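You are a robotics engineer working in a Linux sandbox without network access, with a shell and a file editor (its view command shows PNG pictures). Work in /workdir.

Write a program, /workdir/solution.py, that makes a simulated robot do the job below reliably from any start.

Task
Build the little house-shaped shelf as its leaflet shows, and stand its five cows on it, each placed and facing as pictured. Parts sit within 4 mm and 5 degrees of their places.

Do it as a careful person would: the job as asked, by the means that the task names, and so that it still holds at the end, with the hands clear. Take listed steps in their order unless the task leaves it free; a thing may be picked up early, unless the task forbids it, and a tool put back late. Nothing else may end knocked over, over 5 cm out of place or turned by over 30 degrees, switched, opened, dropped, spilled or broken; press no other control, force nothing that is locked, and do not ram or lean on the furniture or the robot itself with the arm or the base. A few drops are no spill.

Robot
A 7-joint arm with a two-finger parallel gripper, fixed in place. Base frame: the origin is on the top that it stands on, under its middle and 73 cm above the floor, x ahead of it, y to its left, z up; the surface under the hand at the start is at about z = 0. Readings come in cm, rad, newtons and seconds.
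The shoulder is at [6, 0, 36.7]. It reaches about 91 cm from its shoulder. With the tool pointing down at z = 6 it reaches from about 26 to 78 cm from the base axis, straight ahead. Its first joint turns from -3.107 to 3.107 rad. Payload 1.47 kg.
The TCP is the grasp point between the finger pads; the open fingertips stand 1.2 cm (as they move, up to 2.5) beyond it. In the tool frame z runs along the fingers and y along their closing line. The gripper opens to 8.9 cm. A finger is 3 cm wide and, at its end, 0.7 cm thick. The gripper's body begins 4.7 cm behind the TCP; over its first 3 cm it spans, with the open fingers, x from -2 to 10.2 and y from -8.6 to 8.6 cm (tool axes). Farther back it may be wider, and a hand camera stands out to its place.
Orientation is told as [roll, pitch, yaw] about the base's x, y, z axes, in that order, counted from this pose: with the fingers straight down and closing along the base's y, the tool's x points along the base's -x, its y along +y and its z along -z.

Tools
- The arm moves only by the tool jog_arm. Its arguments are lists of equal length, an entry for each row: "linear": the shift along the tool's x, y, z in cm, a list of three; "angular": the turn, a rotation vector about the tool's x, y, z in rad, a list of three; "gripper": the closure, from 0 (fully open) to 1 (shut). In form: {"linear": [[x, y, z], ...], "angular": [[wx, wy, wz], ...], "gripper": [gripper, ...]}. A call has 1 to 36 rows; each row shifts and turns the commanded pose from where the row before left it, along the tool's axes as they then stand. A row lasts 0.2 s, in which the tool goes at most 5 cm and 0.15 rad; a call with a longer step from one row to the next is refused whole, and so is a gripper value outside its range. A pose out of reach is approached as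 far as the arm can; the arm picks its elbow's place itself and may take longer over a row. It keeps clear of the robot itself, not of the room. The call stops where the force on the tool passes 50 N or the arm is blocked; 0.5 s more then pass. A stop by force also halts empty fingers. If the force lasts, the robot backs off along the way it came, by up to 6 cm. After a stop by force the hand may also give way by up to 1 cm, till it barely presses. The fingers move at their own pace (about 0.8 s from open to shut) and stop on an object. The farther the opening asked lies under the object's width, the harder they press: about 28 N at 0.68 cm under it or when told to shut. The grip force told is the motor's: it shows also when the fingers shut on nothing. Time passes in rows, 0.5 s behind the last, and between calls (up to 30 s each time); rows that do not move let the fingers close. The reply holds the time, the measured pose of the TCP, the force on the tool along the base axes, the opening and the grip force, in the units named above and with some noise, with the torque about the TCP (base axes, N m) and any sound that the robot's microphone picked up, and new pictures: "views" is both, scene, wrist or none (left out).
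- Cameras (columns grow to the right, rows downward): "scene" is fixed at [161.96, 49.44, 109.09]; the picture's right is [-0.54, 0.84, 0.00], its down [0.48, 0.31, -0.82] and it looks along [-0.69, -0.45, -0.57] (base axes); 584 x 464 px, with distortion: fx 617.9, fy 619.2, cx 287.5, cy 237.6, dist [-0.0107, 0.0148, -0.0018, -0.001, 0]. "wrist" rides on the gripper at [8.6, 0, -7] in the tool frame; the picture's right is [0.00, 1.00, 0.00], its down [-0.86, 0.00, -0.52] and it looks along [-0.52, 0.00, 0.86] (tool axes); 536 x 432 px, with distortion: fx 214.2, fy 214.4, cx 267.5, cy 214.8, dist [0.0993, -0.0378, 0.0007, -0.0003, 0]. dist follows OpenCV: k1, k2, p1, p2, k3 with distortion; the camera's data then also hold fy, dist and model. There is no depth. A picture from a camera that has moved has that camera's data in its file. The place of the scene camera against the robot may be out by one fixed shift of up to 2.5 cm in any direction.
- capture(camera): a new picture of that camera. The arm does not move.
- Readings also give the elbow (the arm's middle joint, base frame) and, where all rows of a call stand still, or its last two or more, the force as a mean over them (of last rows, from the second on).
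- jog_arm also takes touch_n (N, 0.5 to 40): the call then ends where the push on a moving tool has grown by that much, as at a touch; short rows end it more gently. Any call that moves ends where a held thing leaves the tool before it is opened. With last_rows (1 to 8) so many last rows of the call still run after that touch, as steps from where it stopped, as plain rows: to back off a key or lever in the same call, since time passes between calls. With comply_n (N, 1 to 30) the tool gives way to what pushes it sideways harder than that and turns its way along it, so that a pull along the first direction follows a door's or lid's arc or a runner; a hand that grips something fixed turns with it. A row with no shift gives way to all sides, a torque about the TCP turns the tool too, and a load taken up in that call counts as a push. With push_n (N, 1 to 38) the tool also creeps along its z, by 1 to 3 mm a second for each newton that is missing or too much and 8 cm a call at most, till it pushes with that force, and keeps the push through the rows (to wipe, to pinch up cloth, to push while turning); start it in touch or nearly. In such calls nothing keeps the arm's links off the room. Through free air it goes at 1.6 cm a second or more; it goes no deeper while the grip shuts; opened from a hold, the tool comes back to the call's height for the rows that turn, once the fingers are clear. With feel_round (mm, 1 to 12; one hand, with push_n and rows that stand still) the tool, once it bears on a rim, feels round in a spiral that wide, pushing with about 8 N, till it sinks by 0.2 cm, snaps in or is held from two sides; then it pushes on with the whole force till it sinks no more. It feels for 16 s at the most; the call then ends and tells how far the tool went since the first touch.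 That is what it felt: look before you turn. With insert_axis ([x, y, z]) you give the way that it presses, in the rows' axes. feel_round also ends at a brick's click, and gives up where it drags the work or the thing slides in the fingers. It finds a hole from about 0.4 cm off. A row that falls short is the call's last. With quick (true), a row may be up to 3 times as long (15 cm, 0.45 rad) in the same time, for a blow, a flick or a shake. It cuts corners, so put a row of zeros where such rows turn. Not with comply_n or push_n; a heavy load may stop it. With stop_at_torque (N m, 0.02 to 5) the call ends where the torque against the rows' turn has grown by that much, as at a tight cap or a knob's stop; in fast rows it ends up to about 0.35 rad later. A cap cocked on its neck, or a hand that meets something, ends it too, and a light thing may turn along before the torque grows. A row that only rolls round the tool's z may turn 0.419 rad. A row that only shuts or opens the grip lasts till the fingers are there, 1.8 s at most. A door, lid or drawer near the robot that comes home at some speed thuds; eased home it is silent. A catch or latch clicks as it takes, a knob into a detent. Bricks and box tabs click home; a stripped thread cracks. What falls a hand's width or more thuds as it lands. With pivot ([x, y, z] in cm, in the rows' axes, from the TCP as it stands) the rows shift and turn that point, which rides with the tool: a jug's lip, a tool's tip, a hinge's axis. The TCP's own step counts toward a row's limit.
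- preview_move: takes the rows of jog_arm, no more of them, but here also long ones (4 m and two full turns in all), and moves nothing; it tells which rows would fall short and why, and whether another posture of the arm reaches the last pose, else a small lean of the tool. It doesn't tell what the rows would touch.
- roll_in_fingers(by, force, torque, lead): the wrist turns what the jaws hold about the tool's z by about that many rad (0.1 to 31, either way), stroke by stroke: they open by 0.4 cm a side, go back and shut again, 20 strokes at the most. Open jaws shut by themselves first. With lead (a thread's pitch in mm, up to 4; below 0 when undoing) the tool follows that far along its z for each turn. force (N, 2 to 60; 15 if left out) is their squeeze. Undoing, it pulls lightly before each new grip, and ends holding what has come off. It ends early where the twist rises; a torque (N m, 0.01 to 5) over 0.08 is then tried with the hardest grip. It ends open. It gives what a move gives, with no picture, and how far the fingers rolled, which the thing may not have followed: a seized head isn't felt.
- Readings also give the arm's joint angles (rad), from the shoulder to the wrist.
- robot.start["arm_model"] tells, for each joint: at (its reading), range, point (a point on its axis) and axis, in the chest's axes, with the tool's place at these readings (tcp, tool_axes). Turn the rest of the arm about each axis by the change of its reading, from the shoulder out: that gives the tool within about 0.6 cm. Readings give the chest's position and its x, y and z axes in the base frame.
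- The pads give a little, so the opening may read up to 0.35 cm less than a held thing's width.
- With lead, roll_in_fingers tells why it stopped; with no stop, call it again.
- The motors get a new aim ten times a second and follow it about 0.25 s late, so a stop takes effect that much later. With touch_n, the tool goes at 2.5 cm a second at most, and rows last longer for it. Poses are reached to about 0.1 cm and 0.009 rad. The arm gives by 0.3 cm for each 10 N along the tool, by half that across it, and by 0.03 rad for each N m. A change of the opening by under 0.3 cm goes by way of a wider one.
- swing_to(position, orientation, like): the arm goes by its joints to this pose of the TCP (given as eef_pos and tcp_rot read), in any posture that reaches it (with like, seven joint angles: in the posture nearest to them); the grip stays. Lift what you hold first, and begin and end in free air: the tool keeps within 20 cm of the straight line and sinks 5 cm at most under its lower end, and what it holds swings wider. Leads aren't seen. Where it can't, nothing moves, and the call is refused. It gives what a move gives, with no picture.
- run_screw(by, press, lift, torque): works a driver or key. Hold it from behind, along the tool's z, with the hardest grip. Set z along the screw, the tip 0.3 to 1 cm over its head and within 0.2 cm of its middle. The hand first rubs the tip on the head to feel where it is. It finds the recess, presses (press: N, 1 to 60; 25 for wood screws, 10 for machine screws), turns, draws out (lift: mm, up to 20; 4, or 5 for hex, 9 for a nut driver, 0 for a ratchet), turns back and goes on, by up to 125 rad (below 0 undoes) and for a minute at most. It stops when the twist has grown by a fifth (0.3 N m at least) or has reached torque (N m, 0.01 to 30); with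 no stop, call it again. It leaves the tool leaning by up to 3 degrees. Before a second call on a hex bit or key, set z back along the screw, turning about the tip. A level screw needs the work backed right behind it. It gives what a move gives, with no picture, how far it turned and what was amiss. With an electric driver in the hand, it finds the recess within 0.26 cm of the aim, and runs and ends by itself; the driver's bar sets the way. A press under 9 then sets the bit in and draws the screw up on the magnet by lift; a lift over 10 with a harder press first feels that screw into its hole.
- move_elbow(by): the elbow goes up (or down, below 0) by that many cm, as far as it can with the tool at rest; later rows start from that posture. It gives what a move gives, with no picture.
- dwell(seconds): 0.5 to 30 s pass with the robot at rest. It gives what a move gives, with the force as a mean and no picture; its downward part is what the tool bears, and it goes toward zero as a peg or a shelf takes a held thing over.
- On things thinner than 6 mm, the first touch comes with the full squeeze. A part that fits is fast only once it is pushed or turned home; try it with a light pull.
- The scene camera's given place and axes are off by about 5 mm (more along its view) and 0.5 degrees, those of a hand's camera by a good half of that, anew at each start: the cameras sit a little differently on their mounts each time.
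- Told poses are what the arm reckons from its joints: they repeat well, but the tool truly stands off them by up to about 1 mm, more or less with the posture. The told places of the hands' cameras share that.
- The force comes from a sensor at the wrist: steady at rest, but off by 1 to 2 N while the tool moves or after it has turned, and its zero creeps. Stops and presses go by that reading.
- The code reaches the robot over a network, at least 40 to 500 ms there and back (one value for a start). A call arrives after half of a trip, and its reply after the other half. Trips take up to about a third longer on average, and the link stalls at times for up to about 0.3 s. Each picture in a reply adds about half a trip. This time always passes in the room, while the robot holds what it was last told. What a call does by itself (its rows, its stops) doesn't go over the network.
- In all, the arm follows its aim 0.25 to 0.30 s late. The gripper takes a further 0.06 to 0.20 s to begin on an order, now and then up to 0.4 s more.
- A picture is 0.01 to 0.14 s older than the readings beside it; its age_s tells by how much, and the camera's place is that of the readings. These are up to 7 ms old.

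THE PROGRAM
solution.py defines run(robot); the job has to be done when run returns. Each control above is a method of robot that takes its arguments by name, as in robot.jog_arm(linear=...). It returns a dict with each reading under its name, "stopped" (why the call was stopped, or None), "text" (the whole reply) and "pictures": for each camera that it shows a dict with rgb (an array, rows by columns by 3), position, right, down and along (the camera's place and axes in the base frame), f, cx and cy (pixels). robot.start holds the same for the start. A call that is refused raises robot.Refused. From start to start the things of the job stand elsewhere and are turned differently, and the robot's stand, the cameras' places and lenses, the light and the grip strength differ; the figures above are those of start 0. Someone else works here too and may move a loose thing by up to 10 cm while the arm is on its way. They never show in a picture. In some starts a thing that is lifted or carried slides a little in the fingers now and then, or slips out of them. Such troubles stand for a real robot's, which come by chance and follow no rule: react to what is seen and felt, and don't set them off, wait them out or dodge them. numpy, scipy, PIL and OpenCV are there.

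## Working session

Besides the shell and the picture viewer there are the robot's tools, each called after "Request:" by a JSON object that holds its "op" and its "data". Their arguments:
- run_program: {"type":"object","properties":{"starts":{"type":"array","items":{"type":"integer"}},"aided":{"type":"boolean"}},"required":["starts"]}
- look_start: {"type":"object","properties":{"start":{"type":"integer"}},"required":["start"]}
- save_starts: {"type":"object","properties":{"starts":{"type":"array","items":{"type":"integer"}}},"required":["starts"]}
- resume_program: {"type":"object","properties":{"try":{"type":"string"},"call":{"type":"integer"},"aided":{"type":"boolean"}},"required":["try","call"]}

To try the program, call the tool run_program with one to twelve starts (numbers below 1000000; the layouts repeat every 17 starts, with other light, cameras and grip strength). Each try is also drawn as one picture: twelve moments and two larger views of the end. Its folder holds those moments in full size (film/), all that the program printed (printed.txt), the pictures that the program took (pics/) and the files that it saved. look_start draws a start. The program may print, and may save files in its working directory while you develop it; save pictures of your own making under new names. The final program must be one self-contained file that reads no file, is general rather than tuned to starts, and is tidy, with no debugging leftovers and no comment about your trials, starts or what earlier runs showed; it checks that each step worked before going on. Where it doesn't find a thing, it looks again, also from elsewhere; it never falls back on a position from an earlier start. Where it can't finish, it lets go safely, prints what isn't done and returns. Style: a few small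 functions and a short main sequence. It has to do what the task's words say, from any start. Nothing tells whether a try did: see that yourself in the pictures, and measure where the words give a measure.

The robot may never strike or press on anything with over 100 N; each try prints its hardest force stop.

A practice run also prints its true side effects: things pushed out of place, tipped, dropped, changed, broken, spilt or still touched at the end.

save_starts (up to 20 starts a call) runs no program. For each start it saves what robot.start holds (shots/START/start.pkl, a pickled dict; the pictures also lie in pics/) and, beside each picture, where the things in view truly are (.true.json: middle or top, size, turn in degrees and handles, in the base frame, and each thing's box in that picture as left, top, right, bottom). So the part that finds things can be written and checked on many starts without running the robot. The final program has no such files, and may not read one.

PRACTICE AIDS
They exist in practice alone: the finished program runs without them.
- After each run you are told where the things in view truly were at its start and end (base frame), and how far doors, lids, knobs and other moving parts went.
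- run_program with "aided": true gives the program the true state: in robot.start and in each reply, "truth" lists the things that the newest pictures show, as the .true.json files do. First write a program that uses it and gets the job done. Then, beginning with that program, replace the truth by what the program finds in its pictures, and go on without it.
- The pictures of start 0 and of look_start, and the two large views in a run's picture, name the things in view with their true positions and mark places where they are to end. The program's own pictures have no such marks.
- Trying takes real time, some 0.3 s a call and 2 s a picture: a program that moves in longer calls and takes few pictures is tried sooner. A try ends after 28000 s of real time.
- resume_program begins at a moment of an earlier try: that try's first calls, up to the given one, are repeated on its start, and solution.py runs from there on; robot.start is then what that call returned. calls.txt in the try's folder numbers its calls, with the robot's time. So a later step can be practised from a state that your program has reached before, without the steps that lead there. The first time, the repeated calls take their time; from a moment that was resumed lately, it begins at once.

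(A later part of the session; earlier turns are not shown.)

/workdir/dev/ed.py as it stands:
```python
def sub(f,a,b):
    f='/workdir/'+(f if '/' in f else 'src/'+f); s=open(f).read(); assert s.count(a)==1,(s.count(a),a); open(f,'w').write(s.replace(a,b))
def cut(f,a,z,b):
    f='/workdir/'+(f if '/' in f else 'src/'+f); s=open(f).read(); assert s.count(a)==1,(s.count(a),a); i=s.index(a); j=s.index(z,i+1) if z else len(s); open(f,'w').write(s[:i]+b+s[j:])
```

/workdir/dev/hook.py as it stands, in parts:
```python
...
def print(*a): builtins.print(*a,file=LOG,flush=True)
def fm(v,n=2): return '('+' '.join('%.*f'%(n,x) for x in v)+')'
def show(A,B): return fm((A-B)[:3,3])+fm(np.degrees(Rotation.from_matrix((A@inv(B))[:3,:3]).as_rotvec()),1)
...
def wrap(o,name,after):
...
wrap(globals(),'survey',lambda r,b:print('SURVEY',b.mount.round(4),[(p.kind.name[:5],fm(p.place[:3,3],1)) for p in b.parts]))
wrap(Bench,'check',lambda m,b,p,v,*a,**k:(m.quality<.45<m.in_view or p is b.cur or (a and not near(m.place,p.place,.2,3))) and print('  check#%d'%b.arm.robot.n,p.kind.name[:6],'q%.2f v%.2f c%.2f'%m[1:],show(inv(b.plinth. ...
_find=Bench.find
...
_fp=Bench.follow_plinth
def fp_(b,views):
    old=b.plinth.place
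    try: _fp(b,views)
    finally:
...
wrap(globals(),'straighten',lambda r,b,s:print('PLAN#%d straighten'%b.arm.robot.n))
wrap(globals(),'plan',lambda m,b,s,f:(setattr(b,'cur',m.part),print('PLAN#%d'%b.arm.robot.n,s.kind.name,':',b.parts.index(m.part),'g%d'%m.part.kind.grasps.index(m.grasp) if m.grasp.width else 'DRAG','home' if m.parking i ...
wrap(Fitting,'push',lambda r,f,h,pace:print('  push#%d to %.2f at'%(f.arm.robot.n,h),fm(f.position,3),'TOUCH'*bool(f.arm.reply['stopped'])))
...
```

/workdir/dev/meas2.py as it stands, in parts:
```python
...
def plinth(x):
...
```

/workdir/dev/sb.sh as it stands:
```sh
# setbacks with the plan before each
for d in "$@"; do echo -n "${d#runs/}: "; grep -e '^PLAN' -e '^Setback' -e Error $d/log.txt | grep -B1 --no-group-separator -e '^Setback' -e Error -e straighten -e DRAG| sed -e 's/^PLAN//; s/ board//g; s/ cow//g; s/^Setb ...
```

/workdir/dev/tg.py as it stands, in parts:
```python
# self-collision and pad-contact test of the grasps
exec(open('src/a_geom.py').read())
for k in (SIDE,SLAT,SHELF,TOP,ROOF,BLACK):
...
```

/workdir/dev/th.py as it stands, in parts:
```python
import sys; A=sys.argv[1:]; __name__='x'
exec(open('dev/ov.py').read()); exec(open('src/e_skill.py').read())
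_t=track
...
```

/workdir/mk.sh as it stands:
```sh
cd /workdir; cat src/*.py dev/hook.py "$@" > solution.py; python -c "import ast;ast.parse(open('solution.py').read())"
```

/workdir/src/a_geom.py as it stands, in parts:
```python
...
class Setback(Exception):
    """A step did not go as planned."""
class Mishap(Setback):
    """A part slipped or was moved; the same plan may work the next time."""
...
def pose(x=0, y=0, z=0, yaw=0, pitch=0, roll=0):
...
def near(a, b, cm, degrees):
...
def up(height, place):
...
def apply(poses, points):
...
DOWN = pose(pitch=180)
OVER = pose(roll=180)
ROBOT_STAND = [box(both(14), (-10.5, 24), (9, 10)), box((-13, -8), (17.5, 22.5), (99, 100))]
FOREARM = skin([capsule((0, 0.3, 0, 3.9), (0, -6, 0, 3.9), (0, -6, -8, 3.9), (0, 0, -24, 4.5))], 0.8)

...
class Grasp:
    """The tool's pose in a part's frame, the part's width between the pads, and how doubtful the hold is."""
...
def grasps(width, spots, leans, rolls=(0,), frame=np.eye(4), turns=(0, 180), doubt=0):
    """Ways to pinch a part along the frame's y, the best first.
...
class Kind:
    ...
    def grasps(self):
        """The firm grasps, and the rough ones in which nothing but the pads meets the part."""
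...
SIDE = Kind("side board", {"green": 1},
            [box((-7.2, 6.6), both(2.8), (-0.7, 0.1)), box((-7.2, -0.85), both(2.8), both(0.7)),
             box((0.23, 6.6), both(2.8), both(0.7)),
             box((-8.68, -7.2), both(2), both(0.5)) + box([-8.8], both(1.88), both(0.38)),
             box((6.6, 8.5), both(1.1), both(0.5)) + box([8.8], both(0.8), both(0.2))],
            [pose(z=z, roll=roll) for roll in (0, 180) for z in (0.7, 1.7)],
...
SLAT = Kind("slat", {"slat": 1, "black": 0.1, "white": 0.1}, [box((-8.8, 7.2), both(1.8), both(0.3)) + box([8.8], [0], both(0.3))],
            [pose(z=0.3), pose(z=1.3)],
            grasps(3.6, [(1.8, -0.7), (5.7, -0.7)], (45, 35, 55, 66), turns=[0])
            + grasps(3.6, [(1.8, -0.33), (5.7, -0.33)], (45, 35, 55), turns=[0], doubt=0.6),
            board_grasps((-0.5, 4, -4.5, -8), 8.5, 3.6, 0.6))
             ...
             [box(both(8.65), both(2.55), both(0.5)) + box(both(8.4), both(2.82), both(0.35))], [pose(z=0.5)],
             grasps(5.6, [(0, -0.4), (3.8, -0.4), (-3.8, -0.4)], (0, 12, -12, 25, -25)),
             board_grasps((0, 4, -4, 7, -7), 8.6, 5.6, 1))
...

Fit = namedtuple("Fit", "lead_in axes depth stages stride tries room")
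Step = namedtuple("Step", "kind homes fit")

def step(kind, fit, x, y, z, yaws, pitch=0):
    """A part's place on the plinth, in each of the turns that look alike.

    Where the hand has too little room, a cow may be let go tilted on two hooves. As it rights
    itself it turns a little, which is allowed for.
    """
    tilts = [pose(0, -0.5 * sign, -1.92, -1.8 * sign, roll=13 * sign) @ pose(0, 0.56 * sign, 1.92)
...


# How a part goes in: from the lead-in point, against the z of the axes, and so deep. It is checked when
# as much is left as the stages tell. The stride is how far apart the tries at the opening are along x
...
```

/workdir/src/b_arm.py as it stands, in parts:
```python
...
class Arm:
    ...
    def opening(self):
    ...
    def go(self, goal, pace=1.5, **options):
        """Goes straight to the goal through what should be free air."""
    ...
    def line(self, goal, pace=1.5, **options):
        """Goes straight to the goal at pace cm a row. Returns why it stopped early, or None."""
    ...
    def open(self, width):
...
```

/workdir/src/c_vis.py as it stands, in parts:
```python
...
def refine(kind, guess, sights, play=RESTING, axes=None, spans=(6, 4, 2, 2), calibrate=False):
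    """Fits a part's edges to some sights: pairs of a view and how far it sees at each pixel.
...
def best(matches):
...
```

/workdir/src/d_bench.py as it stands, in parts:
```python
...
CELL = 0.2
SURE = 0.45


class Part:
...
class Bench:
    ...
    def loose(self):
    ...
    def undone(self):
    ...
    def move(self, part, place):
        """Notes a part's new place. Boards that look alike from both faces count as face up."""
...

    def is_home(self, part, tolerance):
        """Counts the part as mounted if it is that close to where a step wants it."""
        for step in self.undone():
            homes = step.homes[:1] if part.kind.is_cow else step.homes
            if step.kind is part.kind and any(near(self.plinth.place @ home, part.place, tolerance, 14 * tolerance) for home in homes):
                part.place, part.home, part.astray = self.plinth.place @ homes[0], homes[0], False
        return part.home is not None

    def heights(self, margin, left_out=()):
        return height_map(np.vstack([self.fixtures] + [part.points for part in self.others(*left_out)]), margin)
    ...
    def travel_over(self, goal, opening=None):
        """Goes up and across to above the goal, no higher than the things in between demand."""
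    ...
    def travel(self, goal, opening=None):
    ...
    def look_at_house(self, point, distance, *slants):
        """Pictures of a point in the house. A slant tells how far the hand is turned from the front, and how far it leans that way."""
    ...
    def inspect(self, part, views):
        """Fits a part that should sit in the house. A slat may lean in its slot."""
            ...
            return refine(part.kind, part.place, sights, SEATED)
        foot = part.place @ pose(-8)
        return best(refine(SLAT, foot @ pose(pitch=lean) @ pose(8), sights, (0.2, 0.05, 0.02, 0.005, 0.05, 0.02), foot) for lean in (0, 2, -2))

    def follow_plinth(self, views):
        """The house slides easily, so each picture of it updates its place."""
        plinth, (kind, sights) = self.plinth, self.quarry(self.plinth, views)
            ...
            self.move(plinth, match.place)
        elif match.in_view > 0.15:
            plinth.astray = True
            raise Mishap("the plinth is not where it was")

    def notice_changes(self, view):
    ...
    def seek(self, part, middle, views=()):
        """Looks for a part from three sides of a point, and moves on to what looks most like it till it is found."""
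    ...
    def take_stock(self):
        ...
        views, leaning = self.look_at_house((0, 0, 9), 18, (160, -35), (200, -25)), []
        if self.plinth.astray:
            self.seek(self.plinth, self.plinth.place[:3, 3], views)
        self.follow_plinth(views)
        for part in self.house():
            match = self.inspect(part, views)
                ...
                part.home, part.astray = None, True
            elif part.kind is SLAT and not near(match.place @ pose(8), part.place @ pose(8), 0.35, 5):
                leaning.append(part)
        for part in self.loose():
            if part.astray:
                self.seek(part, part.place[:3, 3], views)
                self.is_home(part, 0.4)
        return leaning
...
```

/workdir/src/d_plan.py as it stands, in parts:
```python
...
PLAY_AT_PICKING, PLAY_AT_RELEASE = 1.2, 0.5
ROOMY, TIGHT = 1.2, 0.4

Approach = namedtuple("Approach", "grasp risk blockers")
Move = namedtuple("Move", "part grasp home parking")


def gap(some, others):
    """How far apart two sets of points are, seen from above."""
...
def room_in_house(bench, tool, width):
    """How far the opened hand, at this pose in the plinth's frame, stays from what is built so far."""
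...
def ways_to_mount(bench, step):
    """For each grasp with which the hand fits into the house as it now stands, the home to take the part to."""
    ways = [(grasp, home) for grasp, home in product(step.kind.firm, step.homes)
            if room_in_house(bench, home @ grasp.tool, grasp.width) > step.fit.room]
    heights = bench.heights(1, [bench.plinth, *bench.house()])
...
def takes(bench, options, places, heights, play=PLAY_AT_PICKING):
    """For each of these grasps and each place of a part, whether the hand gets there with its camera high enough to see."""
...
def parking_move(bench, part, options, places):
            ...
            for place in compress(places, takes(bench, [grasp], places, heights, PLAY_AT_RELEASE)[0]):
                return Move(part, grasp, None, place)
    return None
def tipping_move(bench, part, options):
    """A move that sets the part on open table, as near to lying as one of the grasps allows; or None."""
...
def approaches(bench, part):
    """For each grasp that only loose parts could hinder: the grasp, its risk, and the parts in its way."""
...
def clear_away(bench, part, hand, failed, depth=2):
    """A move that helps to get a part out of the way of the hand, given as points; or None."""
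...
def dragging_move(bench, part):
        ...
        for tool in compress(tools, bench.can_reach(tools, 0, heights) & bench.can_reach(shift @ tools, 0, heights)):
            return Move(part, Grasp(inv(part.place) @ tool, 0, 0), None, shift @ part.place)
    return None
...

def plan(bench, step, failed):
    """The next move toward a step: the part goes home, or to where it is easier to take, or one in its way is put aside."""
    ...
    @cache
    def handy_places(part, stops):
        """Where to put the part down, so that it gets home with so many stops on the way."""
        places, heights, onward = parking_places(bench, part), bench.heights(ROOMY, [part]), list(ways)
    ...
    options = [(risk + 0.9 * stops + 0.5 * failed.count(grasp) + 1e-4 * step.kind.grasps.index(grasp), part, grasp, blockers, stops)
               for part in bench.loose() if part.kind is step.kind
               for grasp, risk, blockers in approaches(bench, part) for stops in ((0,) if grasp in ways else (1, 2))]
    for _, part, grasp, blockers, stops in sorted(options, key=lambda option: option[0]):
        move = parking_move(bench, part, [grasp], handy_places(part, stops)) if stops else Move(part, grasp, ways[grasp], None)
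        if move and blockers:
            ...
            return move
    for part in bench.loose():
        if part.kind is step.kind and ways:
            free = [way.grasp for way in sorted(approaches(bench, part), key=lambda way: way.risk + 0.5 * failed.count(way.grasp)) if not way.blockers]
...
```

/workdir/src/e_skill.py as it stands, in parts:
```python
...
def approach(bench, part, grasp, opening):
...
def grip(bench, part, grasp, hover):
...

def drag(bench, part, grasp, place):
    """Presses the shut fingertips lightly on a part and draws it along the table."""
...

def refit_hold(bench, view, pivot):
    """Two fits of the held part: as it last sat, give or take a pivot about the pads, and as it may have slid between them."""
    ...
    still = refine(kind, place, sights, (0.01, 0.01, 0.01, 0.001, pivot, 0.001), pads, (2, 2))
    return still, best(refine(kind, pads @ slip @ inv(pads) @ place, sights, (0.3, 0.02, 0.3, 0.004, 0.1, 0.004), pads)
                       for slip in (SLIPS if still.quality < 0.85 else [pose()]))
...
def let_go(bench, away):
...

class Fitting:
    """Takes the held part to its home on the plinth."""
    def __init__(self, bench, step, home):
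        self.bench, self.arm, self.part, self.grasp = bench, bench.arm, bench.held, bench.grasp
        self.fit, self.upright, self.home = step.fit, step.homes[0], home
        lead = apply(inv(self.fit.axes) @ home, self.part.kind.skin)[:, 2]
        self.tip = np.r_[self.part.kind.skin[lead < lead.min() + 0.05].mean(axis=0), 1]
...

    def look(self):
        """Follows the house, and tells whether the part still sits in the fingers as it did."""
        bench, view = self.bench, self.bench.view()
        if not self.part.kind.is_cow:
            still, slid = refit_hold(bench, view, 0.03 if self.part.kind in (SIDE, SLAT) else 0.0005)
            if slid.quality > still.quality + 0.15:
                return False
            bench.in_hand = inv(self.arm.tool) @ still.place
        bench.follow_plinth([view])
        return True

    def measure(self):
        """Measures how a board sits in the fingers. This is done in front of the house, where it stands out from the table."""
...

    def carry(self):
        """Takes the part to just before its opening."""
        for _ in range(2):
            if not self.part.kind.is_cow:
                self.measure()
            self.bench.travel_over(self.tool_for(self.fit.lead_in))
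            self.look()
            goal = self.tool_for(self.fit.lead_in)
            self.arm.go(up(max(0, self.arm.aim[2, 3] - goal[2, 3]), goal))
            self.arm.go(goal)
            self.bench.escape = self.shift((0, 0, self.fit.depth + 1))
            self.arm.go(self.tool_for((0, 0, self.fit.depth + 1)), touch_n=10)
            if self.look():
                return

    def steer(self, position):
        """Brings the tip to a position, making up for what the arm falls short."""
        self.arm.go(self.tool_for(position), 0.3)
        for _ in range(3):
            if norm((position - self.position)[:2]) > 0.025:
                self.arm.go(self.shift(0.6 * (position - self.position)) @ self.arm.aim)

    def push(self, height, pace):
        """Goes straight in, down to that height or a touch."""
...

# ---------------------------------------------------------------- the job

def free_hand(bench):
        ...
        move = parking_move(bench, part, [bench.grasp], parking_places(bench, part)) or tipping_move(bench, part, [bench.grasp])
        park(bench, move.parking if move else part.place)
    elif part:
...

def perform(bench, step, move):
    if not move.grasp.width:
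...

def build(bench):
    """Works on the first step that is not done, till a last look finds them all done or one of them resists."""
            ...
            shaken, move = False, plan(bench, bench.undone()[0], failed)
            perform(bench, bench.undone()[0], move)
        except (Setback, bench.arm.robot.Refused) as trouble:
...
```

View /workdir/v/a.png

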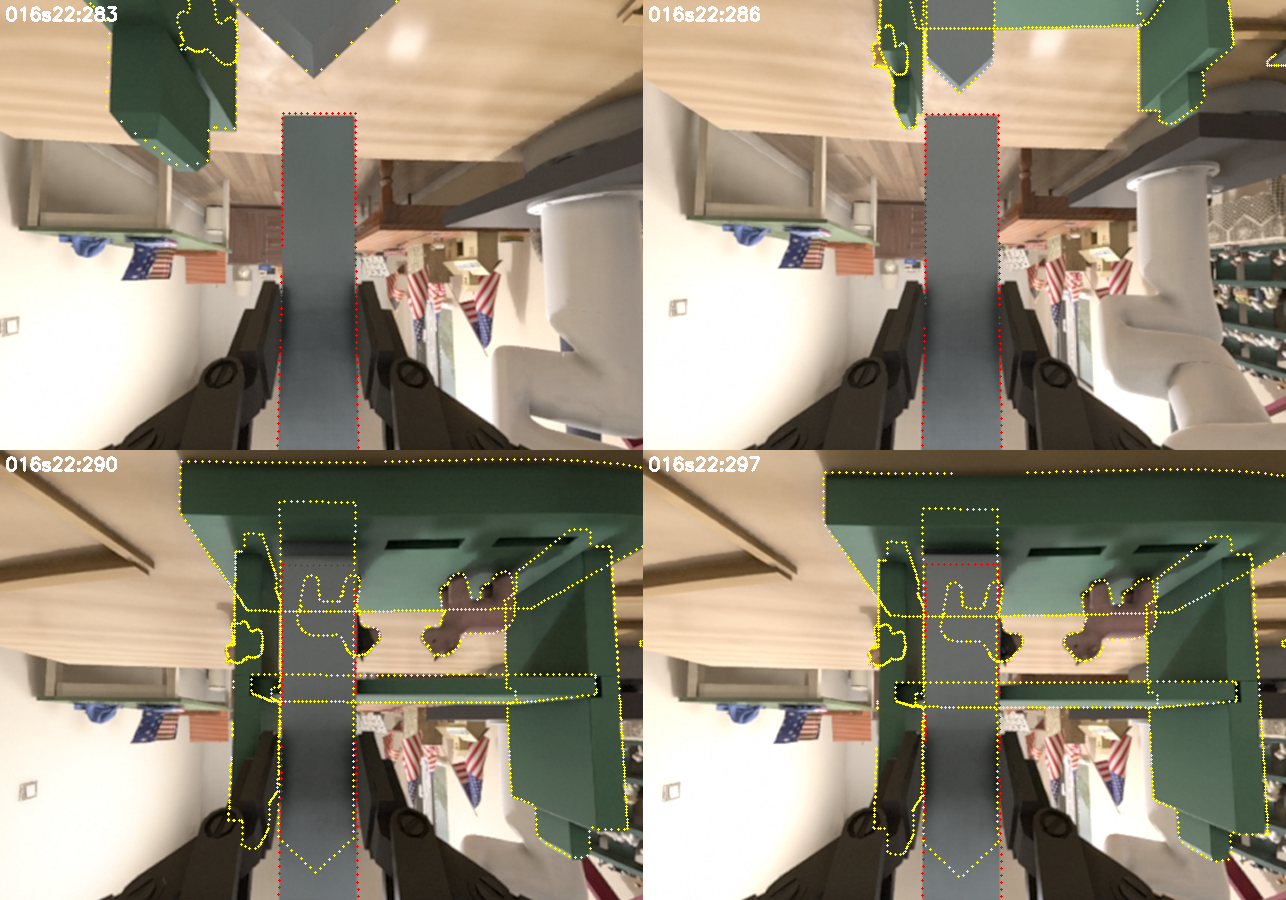

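```bash
cd /workdir/dev && cat > p.py <<'EOF'
from ed import *
# geometry
sub('a_geom.py',"grasps(5.6, [(0, -0.4), (3.8, -0.4), (-3.8, -0.4)], (0, 12, -12, 25, -25))","grasps(5.6, [(0, -0.4)], (0, 12, -12, 25, -25))")
sub('a_geom.py','"lead_in axes depth stages stride tries room"','"lead_in axes depth caught aim stride tries room"')
cut('a_geom.py',"# How a part goes in","STEPS = ",'''# How a part goes in: from the lead-in point, against the z of the axes, and so deep. It is caught in its
# opening when only so much is left. The tries at the opening spread from the aim by the stride along x and y.
# Room is what the hand needs around it.
MORTISE = Fit((0, 0, 4.5), pose(), 1.6, 0.8, (0, 0), (0.12, 0.07), 16, 0.25)
SLOT = Fit((0, 1, 3), pose(), 1.6, 0.8, (0, 0), (0.03, 0.05), 30, 0.1)
GROOVES = Fit((0, 0, 8), pose(roll=90), 5.6, 4.8, (0, 0.06), (0.07, 0.1), 8, 1)
TENONS = Fit((0, 0, 3.5), pose(), 2.2, 1.3, (0, 0), (0.15, 0.15), 7, 0.1)
TENON_ENDS = Fit((0, 0, 2.5), pose(), 1.2, 0.45, (0, 0), (0.15, 0.15), 8, 0.25)
STANDING = Fit((0, 0, 1.5), pose(), 0, 2, (0, 0), (0, 0), 0, 0.27)

''')
# bench
cut('d_bench.py',"    def is_home(","    def heights(",'''    def is_home(self, part, tolerance):
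        """Counts the part as mounted if it is that close to where a step wants it. A slat is judged by its foot."""
        spot = SLAT_FOOT if part.kind is SLAT else pose()
        for step in self.undone():
            if step.kind is part.kind and any(near(self.plinth.place @ home @ spot, part.place @ spot, tolerance, 4.2) for home in step.homes):
                part.place, part.home, part.astray = self.plinth.place @ step.homes[0], step.homes[0], False
        return part.home is not None

''')
sub('d_bench.py',"SURE = 0.45\n","SURE = 0.45\nSLAT_FOOT, SLAT_TIP = pose(-8), pose(8)\n")
sub('d_bench.py',"foot = part.place @ pose(-8)","foot = part.place @ SLAT_FOOT")
sub('d_bench.py',"pose(pitch=lean) @ pose(8)","pose(pitch=lean) @ SLAT_TIP")
sub('d_bench.py',"near(match.place @ pose(8), part.place @ pose(8), 0.35, 5)","near(match.place @ SLAT_TIP, part.place @ SLAT_TIP, 0.35, 5)")
sub('d_bench.py','so each picture of it updates its place."""','so each picture of it updates its place. Tells whether that worked."""')
sub('d_bench.py','''        elif match.in_view > 0.15:
            plinth.astray = True
            raise Mishap("the plinth is not where it was")
''','''        plinth.astray = match.quality < 0.6 * SURE and match.in_view > 0.15
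        return not plinth.astray
''')
sub('d_bench.py','''        if self.plinth.astray:
            self.seek(self.plinth, self.plinth.place[:3, 3], views)
        self.follow_plinth(views)
''','''        if not self.follow_plinth(views):
            self.seek(self.plinth, self.plinth.place[:3, 3], views)
''')
sub('d_bench.py','''            if part.astray:
                self.seek(part, part.place[:3, 3], views)
                self.is_home(part, 0.4)''','''            if part.astray:
                self.seek(part, part.place[:3, 3], views)
                self.is_home(part, 0.3)''')
cut('a_geom.py',"def step(kind","# How a part goes in",'''def step(kind, fit, x, y, z, yaws, pitch=0):
    """A part's place on the plinth, in each of the turns that look alike."""
    return Step(kind, [pose(x, y, z, yaw, pitch) for yaw in yaws], fit)


''')
# planning
sub('d_plan.py','Move = namedtuple("Move", "part grasp home parking")','Move = namedtuple("Move", "action part grasp goal")')
sub('d_plan.py','''ROOMY, TIGHT = 1.2, 0.4
''','''ROOMY, TIGHT = 1.2, 0.4

# Where the hand has too little room, a cow is let go tilted on two hooves. It turns a little as it rights itself.
COW_TILTS = [pose(0, -0.5 * sign, -1.92, -1.8 * sign, roll=13 * sign) @ pose(0, 0.56 * sign, 1.92) for sign in (0, 1, -1)]
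''')
sub('d_plan.py','''    ways = [(grasp, home) for grasp, home in product(step.kind.firm, step.homes)
''','''    ways = [(grasp, home) for grasp, home in product(step.kind.firm, step.homes[0] @ COW_TILTS if step.kind.is_cow else step.homes)
''')
sub('d_plan.py',"return Move(part, grasp, None, place)","return Move(put_aside, part, grasp, place)")
sub('d_plan.py',"return Move(part, Grasp(inv(part.place) @ tool, 0, 0), None, shift @ part.place)","return Move(drag, part, Grasp(inv(part.place) @ tool, 0, 0), shift @ part.place)")
cut('d_plan.py',"def plan(bench","    @cache\n    def handy",'''def correcting_move(bench, step, part, failed):
    """A move that takes a part again which is nearly in its place, or partly pushed in; or None."""
    local = inv(bench.plinth.place) @ part.place
    for home in step.homes:
        *across, along = (local - home)[:3, 3] @ step.fit.axes[:3, :3]
        if norm(across) < 1.5 and abs(along) < step.fit.depth + 0.5 and near(home, local, 9, 20):
            options = [grasp for grasp in (part.kind.grasps if part.kind.is_cow else part.kind.firm)
                       if failed.count(grasp) < 2 and grasp.doubt < 0.3
                       and all(room_in_house(bench, place @ grasp.tool, grasp.width) > 0.15 for place in (local, home))]
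            for grasp in compress(options, takes(bench, options, [part.place], bench.heights(1, [part, bench.plinth, *bench.house()]))):
                return Move(correct, part, grasp, home)
    return None


def plan(bench, step, failed):
    """The next move toward a step. What lies loose on the plinth is seen to first."""
    parts = [part for part in bench.loose() if part.kind is step.kind]
    for part in bench.loose():
        if gap(part.points, bench.plinth.points) < 0.2:
            if part in parts:
                return correcting_move(bench, step, part, failed) or fetching_move(bench, step, [part], failed)
            if move := clear_away(bench, part, bench.plinth.points, failed):
                return move
    return fetching_move(bench, step, parts, failed)


def fetching_move(bench, step, parts, failed):
    """A move with which one of the parts goes home, or to where it is easier to take, or one in its way is put aside."""
    ways = ways_to_mount(bench, step)

''')
sub('d_plan.py','''               for part in bench.loose() if part.kind is step.kind
               for grasp, risk, blockers in approaches''','''               for part in parts for grasp, risk, blockers in approaches''')
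sub('d_plan.py',"else Move(part, grasp, ways[grasp], None)","else Move(mount, part, grasp, ways[grasp])")
cut('d_plan.py','''    for part in bench.loose():
        if part.kind is step.kind and ways:''',None,'''    for part in parts if ways else ():
        free = [way.grasp for way in sorted(approaches(bench, part), key=lambda way: way.risk + 0.5 * failed.count(way.grasp)) if not way.blockers]
        if move := tipping_move(bench, part, free[:10]) or dragging_move(bench, part):
            return move
    raise Setback(f"the hand cannot get at the {step.kind.name}")

''')
# skills
cut('e_skill.py',"def drag(bench","def refit_hold","")
sub('e_skill.py','''    return still, best(refine(kind, pads @ slip @ inv(pads) @ place, sights, (0.3, 0.02, 0.3, 0.004, 0.1, 0.004), pads)''',
'''    give = 0.05 if kind is SLAT else 0.3
    return still, best(refine(kind, pads @ slip @ inv(pads) @ place, sights, (give, 0.02, give, 0.004, 0.1, 0.004), pads)''')
sub('e_skill.py','''        self.fit, self.upright, self.home = step.fit, step.homes[0], home
''','''        self.fit, self.home, self.rest = step.fit, home, step.homes[0] if step.kind.is_cow else home
''')
cut('e_skill.py',"    def look(self):","    def measure(",'''    def look(self):
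        """Follows the house. Tells whether that worked, and the part still sits in the fingers as it did."""
        bench, view = self.bench, self.bench.view()
        if not self.part.kind.is_cow:
            still, slid = refit_hold(bench, view, 0.03 if self.part.kind in (SIDE, SLAT) else 0.0005)
            if slid.quality > still.quality + 0.15:
                return False
            bench.in_hand = inv(self.arm.tool) @ still.place
        return bench.follow_plinth([view])

''')
cut('e_skill.py',"    def carry(self):","    def steer(",'''    def carry(self):
        """Takes the part to just before its opening."""
        bench, is_cow = self.bench, self.part.kind.is_cow
        for last in (False, False, True):
            if not is_cow:
                self.measure()
            bench.travel_over(self.tool_for(self.fit.lead_in))
            steady = self.look()
            if bench.plinth.astray:
                raise Mishap("the plinth is not where it was")
            if steady or last:
                goal = self.tool_for(self.fit.lead_in)
                self.arm.go(up(max(0, self.arm.aim[2, 3] - goal[2, 3]), goal))
                self.arm.go(goal)
                bench.escape = self.shift((0, 0, self.fit.depth + 1))
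                self.arm.go(self.tool_for((0, 0, self.fit.depth + 1)), touch_n=10)
                if is_cow or self.look() or last:
                    return

''')
cut('e_skill.py',"    def push(self","# ---------------------------------------------------------------- the job",'''    def push(self, height, pace, force=4):
        """Goes straight in, down to that height or a touch."""
        self.arm.line(self.shift((0, 0, min(0, height - self.position[2]))) @ self.arm.aim, pace, touch_n=force)

    def is_caught(self):
        return self.position[2] < self.fit.caught + 0.35

    def slip(self, way):
        """Notes that the part sits otherwise in the fingers, by a shift in the fit's axes."""
        self.bench.in_hand = inv(self.arm.tool) @ self.shift(way) @ self.arm.tool @ self.bench.in_hand

    def enter(self):
        """Pushes the part some way in. Tells whether it went without meeting a rim, turning or taking the house along.

        A touch on the rim tells how far a slat's foot is from the camera, which a picture tells badly.
        """
        house = self.bench.plinth.place
        self.push(self.fit.caught, 0.06)
        if self.is_caught():
            return self.part.kind in (SIDE, SLAT) or self.look() and near(house, self.bench.plinth.place, 0.28, 1.5)
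        miss, ray = self.fit.depth - self.position[2], self.position - apply(inv(self.axes) @ self.arm.tool, [HAND_CAMERA])[0]
        if self.part.kind is SLAT:
            self.slip(ray / ray[2] * (miss - np.clip(miss, -0.1, 0.04)))
        return False

    def withdraw(self):
        """Draws the part clear of the house, and tells whether it still sits in the fingers as it did."""
        for _ in range(3):
            self.arm.go(self.shift((0, 0, self.fit.depth + 0.8 - self.position[2])) @ self.arm.aim, 0.3)
            steady = self.look()
            if self.position[2] > self.fit.depth + 0.4:
                return steady
        let_go(self.bench, pose(z=4))
        raise Setback(f"the {self.part.kind.name} is stuck")

    def engage(self):
        """Tries spot after spot till the part goes in. Dragging it over the rim would take the plinth along."""
        for n in range(self.fit.tries):
            spot = self.fit.aim + pose(yaw=137.5 * n)[:2, 0] * self.fit.stride * max(0, n - 1) ** 0.5
            self.steer(np.r_[spot, self.fit.depth + (0.25 if n else 0.4)])
            if self.enter():
                return
            if not self.withdraw():
                self.carry()
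        raise Setback(f"the {self.part.kind.name} does not go in")

    def slide(self):
        """Slides the shelf half in on the floor of its grooves, which holds the side boards upright.

        Then one finger of the loosened grip pushes it home, so that it cannot bind.
        """
        if self.position[2] > 2.4:
            self.arm.line(up(-0.3, self.arm.aim), 0.03, touch_n=4)
            self.arm.go(up(-0.08, self.arm.aim))
            self.push(2.2, 0.1, 10)
        self.arm.open(self.grasp.width + PLAY_AT_RELEASE)
        self.slip((0, 0, PLAY_AT_RELEASE / 2))
        self.bench.follow_plinth([self.bench.view()])
        self.push(0, 0.1)

    def verify(self, tolerance):
        """Measures where the part has come to rest. If it is off, the next move sets it right."""
        bench, part = self.bench, self.part
        views = bench.look_at_house(self.home[:3, 3], 14, (160, 0), (200, -30)) if part.kind.is_cow or part.kind is SLAT else [bench.view()]
        bench.follow_plinth(views)
        left = (inv(self.axes) @ part.place @ self.tip)[2] if self.fit is GROOVES else 0
        part.place = self.shift((0, 0, left)) @ bench.plinth.place @ self.rest
        match = bench.inspect(part, views)
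        if match.quality < SURE * 0.8:
            raise Mishap(f"the {part.kind.name} did not stay where it was put")
        part.place, part.astray = match.place, False
        bench.is_home(part, tolerance)

    def finish(self, tolerance):
        """Takes the part the rest of the way, lets go and looks at how it sits."""
        if not self.is_caught():
            self.engage()
        if self.fit is GROOVES:
            self.slide()
        else:
            self.push(-0.1, 0.1)
        self.bench.escape = self.shift(SLOT.lead_in) if self.fit is SLOT else pose(z=4)
        let_go(self.bench, self.bench.escape)
        self.verify(tolerance)


def mount(bench, step, move):
    pick(bench, move.part, move.grasp)
    fitting = Fitting(bench, step, move.goal)
    fitting.carry()
    fitting.finish(0.27)


def correct(bench, step, move):
    """Takes a part again that is nearly in its place, and sets it right."""
    hover = pose(z=5)
    bench.travel(hover @ move.part.place @ move.grasp.tool, move.grasp.width + 1.5 * PLAY_AT_RELEASE)
    grip(bench, move.part, move.grasp, hover)
    fitting = Fitting(bench, step, move.goal)
    if step.fit is not GROOVES:
        bench.arm.go(up(0.3, bench.arm.aim))
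        fitting.steer((0, 0, fitting.position[2]))
    fitting.finish(0.35)


def put_aside(bench, _, move):
    pick(bench, move.part, move.grasp)
    park(bench, move.goal)


def drag(bench, _, move):
    """Presses the shut fingertips lightly on a part and draws it along the table."""
    arm, part, hover = bench.arm, move.part, approach(bench, move.part, move.grasp, 6)
    arm.open(0)
    part.astray, bench.escape = True, hover
    if not arm.line(up(-1, part.place @ move.grasp.tool), 0.08, touch_n=4):
        raise Setback(f"the fingers missed the {part.kind.name}")
    arm.go(up(-0.15, arm.aim))
    arm.line(pose(*(move.goal - part.place)[:2, 3]) @ arm.aim, 0.2, touch_n=12)
    arm.go(hover @ arm.aim, 0.5)


''')
sub('e_skill.py',"park(bench, move.parking if move else part.place)","park(bench, move.goal if move else part.place)")
cut('e_skill.py',"def perform(","def build(","")
sub('e_skill.py',"perform(bench, bench.undone()[0], move)","move.action(bench, bench.undone()[0], move)")
sub('a_geom.py',"OVER = pose(roll=180)\n","OVER = pose(roll=180)\nHAND_CAMERA = 8.6, 0, -7\n")
# hook
cut('dev/hook.py',"wrap(Bench,'check'","_find=",'''wrap(Bench,'check',lambda m,b,p,v:(m.quality<.45<m.in_view or p is b.cur) and print('  check#%d'%b.arm.robot.n,p.kind.name[:6],'q%.2f v%.2f c%.2f'%m[1:],show(inv(b.plinth.place)@m.place,inv(b.plinth.place)@p.place)))
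wrap(Bench,'inspect',lambda m,b,p,v:print('  %s#%d'%('verify' if p.home is None else 'stock',b.arm.robot.n),p.kind.name[:5],b.parts.index(p),'q%.2f v%.2f'%m[1:3],show(inv(b.plinth.place)@m.place,inv(b.plinth.place)@p.place)))
''')
sub('dev/hook.py',"try: _fp(b,views)","try: return _fp(b,views)")
sub('dev/hook.py',"'home' if m.parking is None else 'park'+fm(m.parking[:3,3],0)","'home' if m.action is mount else 'CORRECT' if m.action is correct else 'park'+fm(m.goal[:3,3],0)")
sub('dev/sb.sh',"-e DRAG|","-e DRAG -e CORRECT|")
EOF
python p.py && cd .. && sh mk.sh && cat dev/tp.sh && grep -n "parking\b\|\.home\|perform" dev/tp.py dev/why.py dev/ov.py | cut -c1-220
```

```text
export OMP_NUM_THREADS=1; (python dev/tp.py 0 2 4 6 8 10 12 14 16 > /tmp/o0 2>&1 & python dev/tp.py 1 3 5 7 9 11 13 15 > /tmp/o1 2>&1; wait); cat /tmp/o0 /tmp/o1 | sort -n -s
dev/tp.py:18:        p=min([p for p in b.parts if p.kind is s.kind and p.home is None],key=lambda p:abs(norm(p.place[:2,3])-50)); w=s.kind.name[:3]
dev/tp.py:22:                if park is None: w+=' bcdefg'[[h is x for x in s.homes].index(True)].strip(); break
dev/tp.py:28:        p.home=s.homes[0]; p.place=b.plinth.place@p.home; o.append(w)
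dev/why.py:13:        p.home=s.homes[0]; p.place=b.plinth.place@p.home
dev/ov.py:9:    for p,(pl_,h) in zip(b.parts,pl): p.place,p.home=pl_,h
```

```bash
cd /workdir/dev && cat > p.py <<'EOF'
from ed import *
sub('e_skill.py','''        if self.position[2] > 2.4:
            self.arm.line(up(-0.3, self.arm.aim), 0.03, touch_n=4)
            self.arm.go(up(-0.08, self.arm.aim))
            self.push(2.2, 0.1, 10)
''','''        self.arm.line(up(-0.3, self.arm.aim), 0.03, touch_n=4)
        self.arm.go(up(-0.08, self.arm.aim))
        self.push(2.2, 0.1, 10)
''')
sub('e_skill.py','''        self.bench.escape = self.shift(SLOT.lead_in) if self.fit is SLOT else pose(z=4)
''','''        self.bench.escape = way_off(self.bench, self.fit)
''')
sub('e_skill.py',"    hover = pose(z=5)\n","    hover = way_off(bench, step.fit)\n")
sub('e_skill.py',"class Fitting:",'''def way_off(bench, fit):
    """The shift that takes the opened fingers off a mounted part."""
    return pose(*bench.plinth.place[:3, :3] @ SLOT.lead_in) if fit is SLOT else pose(z=4.5)


class Fitting:''')
EOF
python p.py; sed -n 15,30p tp.py
```

```text
  for n in map(int,sys.argv[1:]):
    b=world(n); o=[]; t0=time.time()
    for s in STEPS:
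        p=min([p for p in b.parts if p.kind is s.kind and p.home is None],key=lambda p:abs(norm(p.place[:2,3])-50)); w=s.kind.name[:3]
        try:
            for i in range(6):
                p,g,h,park=plan(b,s,[]); w+=':'+p.kind.name[:3]*(p.kind is not s.kind)+('%d'%p.kind.grasps.index(g) if g.width else 'DRAG')
                if park is None: w+=' bcdefg'[[h is x for x in s.homes].index(True)].strip(); break
                w+='P'; p.place=park
        except Setback as e:
            p=[p for p in b.loose() if p.kind is s.kind][0]
            w+=':FAIL%s'%[s.kind.firm.index(g) for g in ways_to_mount(b,s)]
        if p.kind is not s.kind: p=[p for p in b.loose() if p.kind is s.kind][0]
        p.home=s.homes[0]; p.place=b.plinth.place@p.home; o.append(w)
    print(n,round(time.time()-t0),' '.join(o),flush=True)
```

```bash
cd /workdir && sed -i 's/p,g,h,park=plan(b,s,\[\])/act,p,g,park=plan(b,s,[])/; s/if park is None: w+=.*/if act is mount: break/' dev/tp.py && sh mk.sh && timeout 560 sh dev/tp.sh | cut -c1-200
```

```text
Traceback (most recent call last):
  File "/workdir/dev/tp.py", line 21, in <module>
    act,p,g,park=plan(b,s,[]); w+=':'+p.kind.name[:3]*(p.kind is not s.kind)+('%d'%p.kind.grasps.index(g) if g.width else 'DRAG')
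                 ~~~~^^^^^^^^
  File "<string>", line 1070, in plan
  File "<string>", line 1089, in fetching_move
NameError: name 'mount' is not defined. Did you mean: 'round'?
Traceback (most recent call last):
  File "/workdir/dev/tp.py", line 21, in <module>
    act,p,g,park=plan(b,s,[]); w+=':'+p.kind.name[:3]*(p.kind is not s.kind)+('%d'%p.kind.grasps.index(g) if g.width else 'DRAG')
                 ~~~~^^^^^^^^
  File "<string>", line 1070, in plan
  File "<string>", line 1089, in fetching_move
NameError: name 'mount' is not defined. Did you mean: 'round'?
```

```bash
cd /workdir && sed -n 1,14p dev/tp.py | cut -c1-220; sed -n 1,14p dev/ov.py | cut -c1-200
```

```text
import sys,pickle,glob,time
exec(''.join(open(f).read() for f in sorted(glob.glob('src/[a-d]_*.py'))))
LAY=pickle.load(open('dev/layouts.pkl','rb'))
def world(n):
    class R: start=pickle.load(open(f'shots/{n}/start.pkl','rb'))
    b=Bench(R); tr=list(LAY[n])
    for p in b.parts:
        k=p.kind; key={'plinth':'green pl'}.get(k.name,k.name); ts=[t for t in tr if key in t['name']]
        if not ts: p.place=pose(b.plinth.place[0,3],b.plinth.place[1,3]-{5:34,10:33,15:30}[n],0,-90); continue
        t=ts[0]; tr.remove(t)
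        p.place=pose(*t['centre'][:2],0,t['yaw']+{'side board':180,'slat':90,'leaflet':90}.get(k.name,0))@k.rests[k in(SIDE,SLAT)]
    b.fixtures=np.vstack([b.fixtures,apply(b.leaflet.place,skin(WALL,.5))]); b.racks=[(p.kind,p.place) for p in b.parts if p.kind in(SIDE,SLAT)]; v=View(R.start['pictures']['scene'],b.mount); v.label[:]=0; b.bare=cKDTree
    return b
if __name__=='__main__':
# usage: ov.py out.png dir:n dir:n ...   overlay of the believed outlines
import sys,pickle,glob
exec(''.join(open(f).read() for f in sorted(glob.glob('src/[a-d]_*.py'))))
def state(d,n):
    r,pl,mount,held,inh,names=pickle.load(open(f'{d}/r{int(n):03d}.pkl','rb'))[:6]
    class R: start=pickle.load(open('shots/0/start.pkl','rb'))
    b=Bench(R); b.mount[:]=mount
    if 'eef_pos' in r: b.arm.reply=r; b.arm.aim=b.arm.tool
    for p,(pl_,h) in zip(b.parts,pl): p.place,p.home=pl_,h
    if held is not None: b.held,b.in_hand=b.parts[held],inh
    return b,r
def draw(b,r,S=1.5,lines=True):
    cam='wrist' if 'wrist' in r['pictures'] else 'scene'
    v=View(r['pictures'][cam],b.mount*(cam=='wrist')); im=cv2.resize(r['pictures'][cam]['rgb'][...,::-1],None,fx=S,fy=S,interpolation=cv2.INTER_CUBIC)
```

```bash
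cd /workdir && sed -i 's/\[a-d\]_/[a-e]_/' dev/tp.py dev/ov.py && timeout 560 sh dev/tp.sh | cut -c1-200
```

```text
0 14 sid:3 sid:6 bla:4 pin:4 she:1 sla:0 sla:14P:8 sla:19P:0 bro:0P:4 whi:4 top:DRAGP:5 yel:13P:0 roo:0
1 9 sid:2 sid:0 bla:4 pin:4 she:1 sla:0 sla:0 sla:0 bro:19P:4 whi:2P:4 top:8 yel:0 roo:0
2 10 sid:2 sid:0 bla:0P:4 pin:4 she:1 sla:15P:8 sla:15P:8 sla:15P:8 bro:1P:4 whi:4 top:2 yel:0 roo:0
3 9 sid:16P:0 sid:26P:0 bla:4 pin:137P:4 she:1 sla:0 sla:0 sla:0 bro:10P:4 whi:12P:4 top:8 yel:0 roo:0
4 12 sid:37P:3 sid:497P:16P:0 bla:4 pin:4 she:1 sla:0 sla:0 sla:0 bro:4 whi:2P:4 top:8 yel:0 roo:0
5 8 sid:21P:3 sid:16P:0 bla:4 pin:4 she:1 sla:0 sla:0 sla:1 bro:4 whi:13P:4 top:2 yel:0 roo:0
6 8 sid:2 sid:0 bla:200P:4 pin:0P:4 she:1 sla:0 sla:0 sla:0 bro:roo0P:5 whi:4 top:8 yel:0 roo:0
7 11 sid:2 sid:0 bla:4 pin:4 she:1 sla:15P:8 sla:15P:0 sla:14P:3 bro:FAIL[] whi:0P:4 top:0 yel:10P:0 roo:0
8 11 sid:3 sid:16P:0 bla:4 pin:4 she:1 sla:0 sla:15P:0 sla:14P:0 bro:1P:4 whi:4 top:5 yel:1 roo:0
9 12 sid:0 sid:0 bla:0P:4 pin:0P:4 she:1 sla:15P:0 sla:24P:1 sla:23P:1 bro:0P:4 whi:4 top:0 yel:0 roo:3
10 6 sid:0 sid:16P:0 bla:4 pin:4 she:1 sla:0 sla:0 sla:1 bro:4 whi:8 top:0 yel:0 roo:0
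11 7 sid:1 sid:0 bla:5 pin:4 she:1 sla:1 sla:24P:1 sla:14P:1 bro:0P:4 whi:4 top:0 yel:0 roo:2
12 17 sid:16P:0 sid:497P:16P:0 bla:4 pin:0P:4 she:1 sla:2 sla:0 sla:0 bro:4 whi:0P:4 top:68P:2 yel:4 roo:0
13 5 sid:0 sid:0 bla:4 pin:4 she:1 sla:0 sla:0 sla:1 bro:4 whi:8 top:2 yel:0 roo:1
14 8 sid:0 sid:3P:6 bla:0P:4 pin:4 she:1 sla:0 sla:1 sla:14P:8 bro:4 whi:0P:4 top:8 yel:0 roo:0
15 18 sid:0 sid:99P:2P:0 bla:4 pin:DRAGP:4 she:1 sla:roo0P:3 sla:0 sla:2 bro:4 whi:0P:4 top:18P:0 yel:0 roo:0
16 9 sid:16P:0 sid:16P:0 bla:4 pin:4 she:1 sla:0 sla:1 sla:15P:0 bro:4 whi:13P:4 top:8 yel:0 roo:0
```

```bash
cd /workdir && cat dev/why.py | cut -c1-260; sed -n 12p dev/tp.py | cut -c200-; grep '^PLAN' runs/016_start17/log.txt | cut -c1-50 | tr '\n' '|'
```

```text
# why.py n:step ...  state before that step, map + reasons
import sys; A=sys.argv[1:]; __name__='x'
exec(open('dev/tp.py').read()); ims=[]
for a in A:
    n,k=map(int,a.split(':')); b=world(n)
    for s in STEPS[:k]:
        try:
            for i in range(6):
                p,g,h,park=plan(b,s,[])
                if park is None: break
                p.place=park
        except Setback: p=[p for p in b.loose() if p.kind is s.kind][0]
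        p.home=s.homes[0]; p.place=b.plinth.place@p.home
    s=STEPS[k]; W=ways_to_mount(b,s); print(a,s.kind.name,'ways',[s.kind.firm.index(g) for g in W])
    for p in b.loose():
        if p.kind is s.kind:
            print(' at',p.place[:2,3].round(0),'IK',b.arm.solve([p.place@g.tool for g in s.kind.firm])[1]*1,'places',len(parking_places(b,p)),[(s.kind.grasps.index(w.grasp),round(w.risk,1),[o.kind.name[:3] for o in w.blockers]) for w in sorted(approaches(b,p),
    H=b.heights(.5); x0=int(-20/CELL+600); y0=int((b.plinth.place[1,3]-55)/CELL+600)
    im=cv2.applyColorMap(np.uint8(np.clip(np.sqrt(H)*48,0,255)),cv2.COLORMAP_TURBO); im[H==0]=255
    for q in zip(*cells(b.bare.data)): im[q]=0
    for p in b.loose():
        if p.kind.is_cow: c=cells(apply(p.place,[(0,0,0),(6,0,0)])); cv2.arrowedLine(im,(c[1][0],c[0][0]),(c[1][1],c[0][1]),(0,0,255*(p.kind is s.kind)),2)
    cv2.circle(im,(600,630),360,(0,0,0)); im=np.rot90(im[x0:x0+580,y0:y0+520]).copy(); cv2.putText(im,a,(500,20),0,.7,(0,0,0),2); im[0]=im[:,0]=0; ims.append(im)
while len(ims)%3 and len(ims)>3: ims.append(im*0)
cv2.imwrite('v/a.png',np.vstack([np.hstack(ims[i:i+3]) for i in range(0,len(ims),3)]))
[:]=0; b.bare=cKDTree(bare_table(b,[v]))
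PLAN#24 side board : 5 g0 home|PLAN#50 side board : 6 g3 park(56 -23 2)|PLAN#67 side board : 6 g0 home|PLAN#104 black cow : 14 g5 home|PLAN#131 pink cow : 11 g4 home|PLAN#158 shelf board : 4 g1 home|PLAN#190 slat : 7 g0 home|PLAN#255 slat : 8 g14 park(30 -2 0)|PLAN#274 slat : 8 g8 home|PLAN#303 slat : 9 g19 park(10 -24 1)|PLAN#326 slat : 9 g0 home|PLAN#356 brown cow : 12 g0 park(38 -7 2)|PLAN#374 brown cow : 12 g4 home|PLAN#431 straighten|PLAN#442 straighten|PLAN#442 white cow : 13 g4 home|PLAN#490 top board : 3 DRAG park(59 -41 0)|PLAN#517 top board : 3 DRAG park(59 -41 0)|PLAN#543 top board : 3 DRAG park(59 -41 0)|PLAN#569 top board : 3 DRAG park(58 -41 0)|PLAN#595 top board : 3 DRAG park(58 -40 0)|PLAN#621 top board : 3 DRAG park(58 -40 0)|PLAN#647 top board : 3 DRAG park(58 -40 0)|PLAN#673 top board : 3 DRAG park(57 -40 0)|PLAN#711 straighten|PLAN#722 straighten|PLAN#722 top board : 3 g67 park(59 -42 0)|PLAN#757 straighten|PLAN#757 top board : 3 g8 home|PLAN#803 yellow cow : 10 g0 home|PLAN#838 roof : 2 g0 home|
```

```bash
cd /workdir && sed -i 's/p,g,h,park=plan(b,s,\[\])/act,p,g,park=plan(b,s,[])/; s/if park is None: break/if act is mount: break/' dev/why.py && rm -f v/a.png && python dev/why.py 0:10 7:8 15:3 | cut -c1-400
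```

```text
0:10 top board ways [11, 10, 9, 8, 7, 6, 5, 4, 3, 2, 1, 0]
 at [ 65. -46.] IK [0 0 0 0 0 0 0 0 0 0 0 0] places 200 []
7:8 brown cow ways []
 at [ 54. -55.] IK [0 0 0 0 1 1 1 1 1 1] places 906 [(27, 1.8, ['roo'])]
15:3 pink cow ways [8, 5, 4]
 at [ 84. -30.] IK [0 0 0 0 0 0 0 0 0 0] places 1000 []
```

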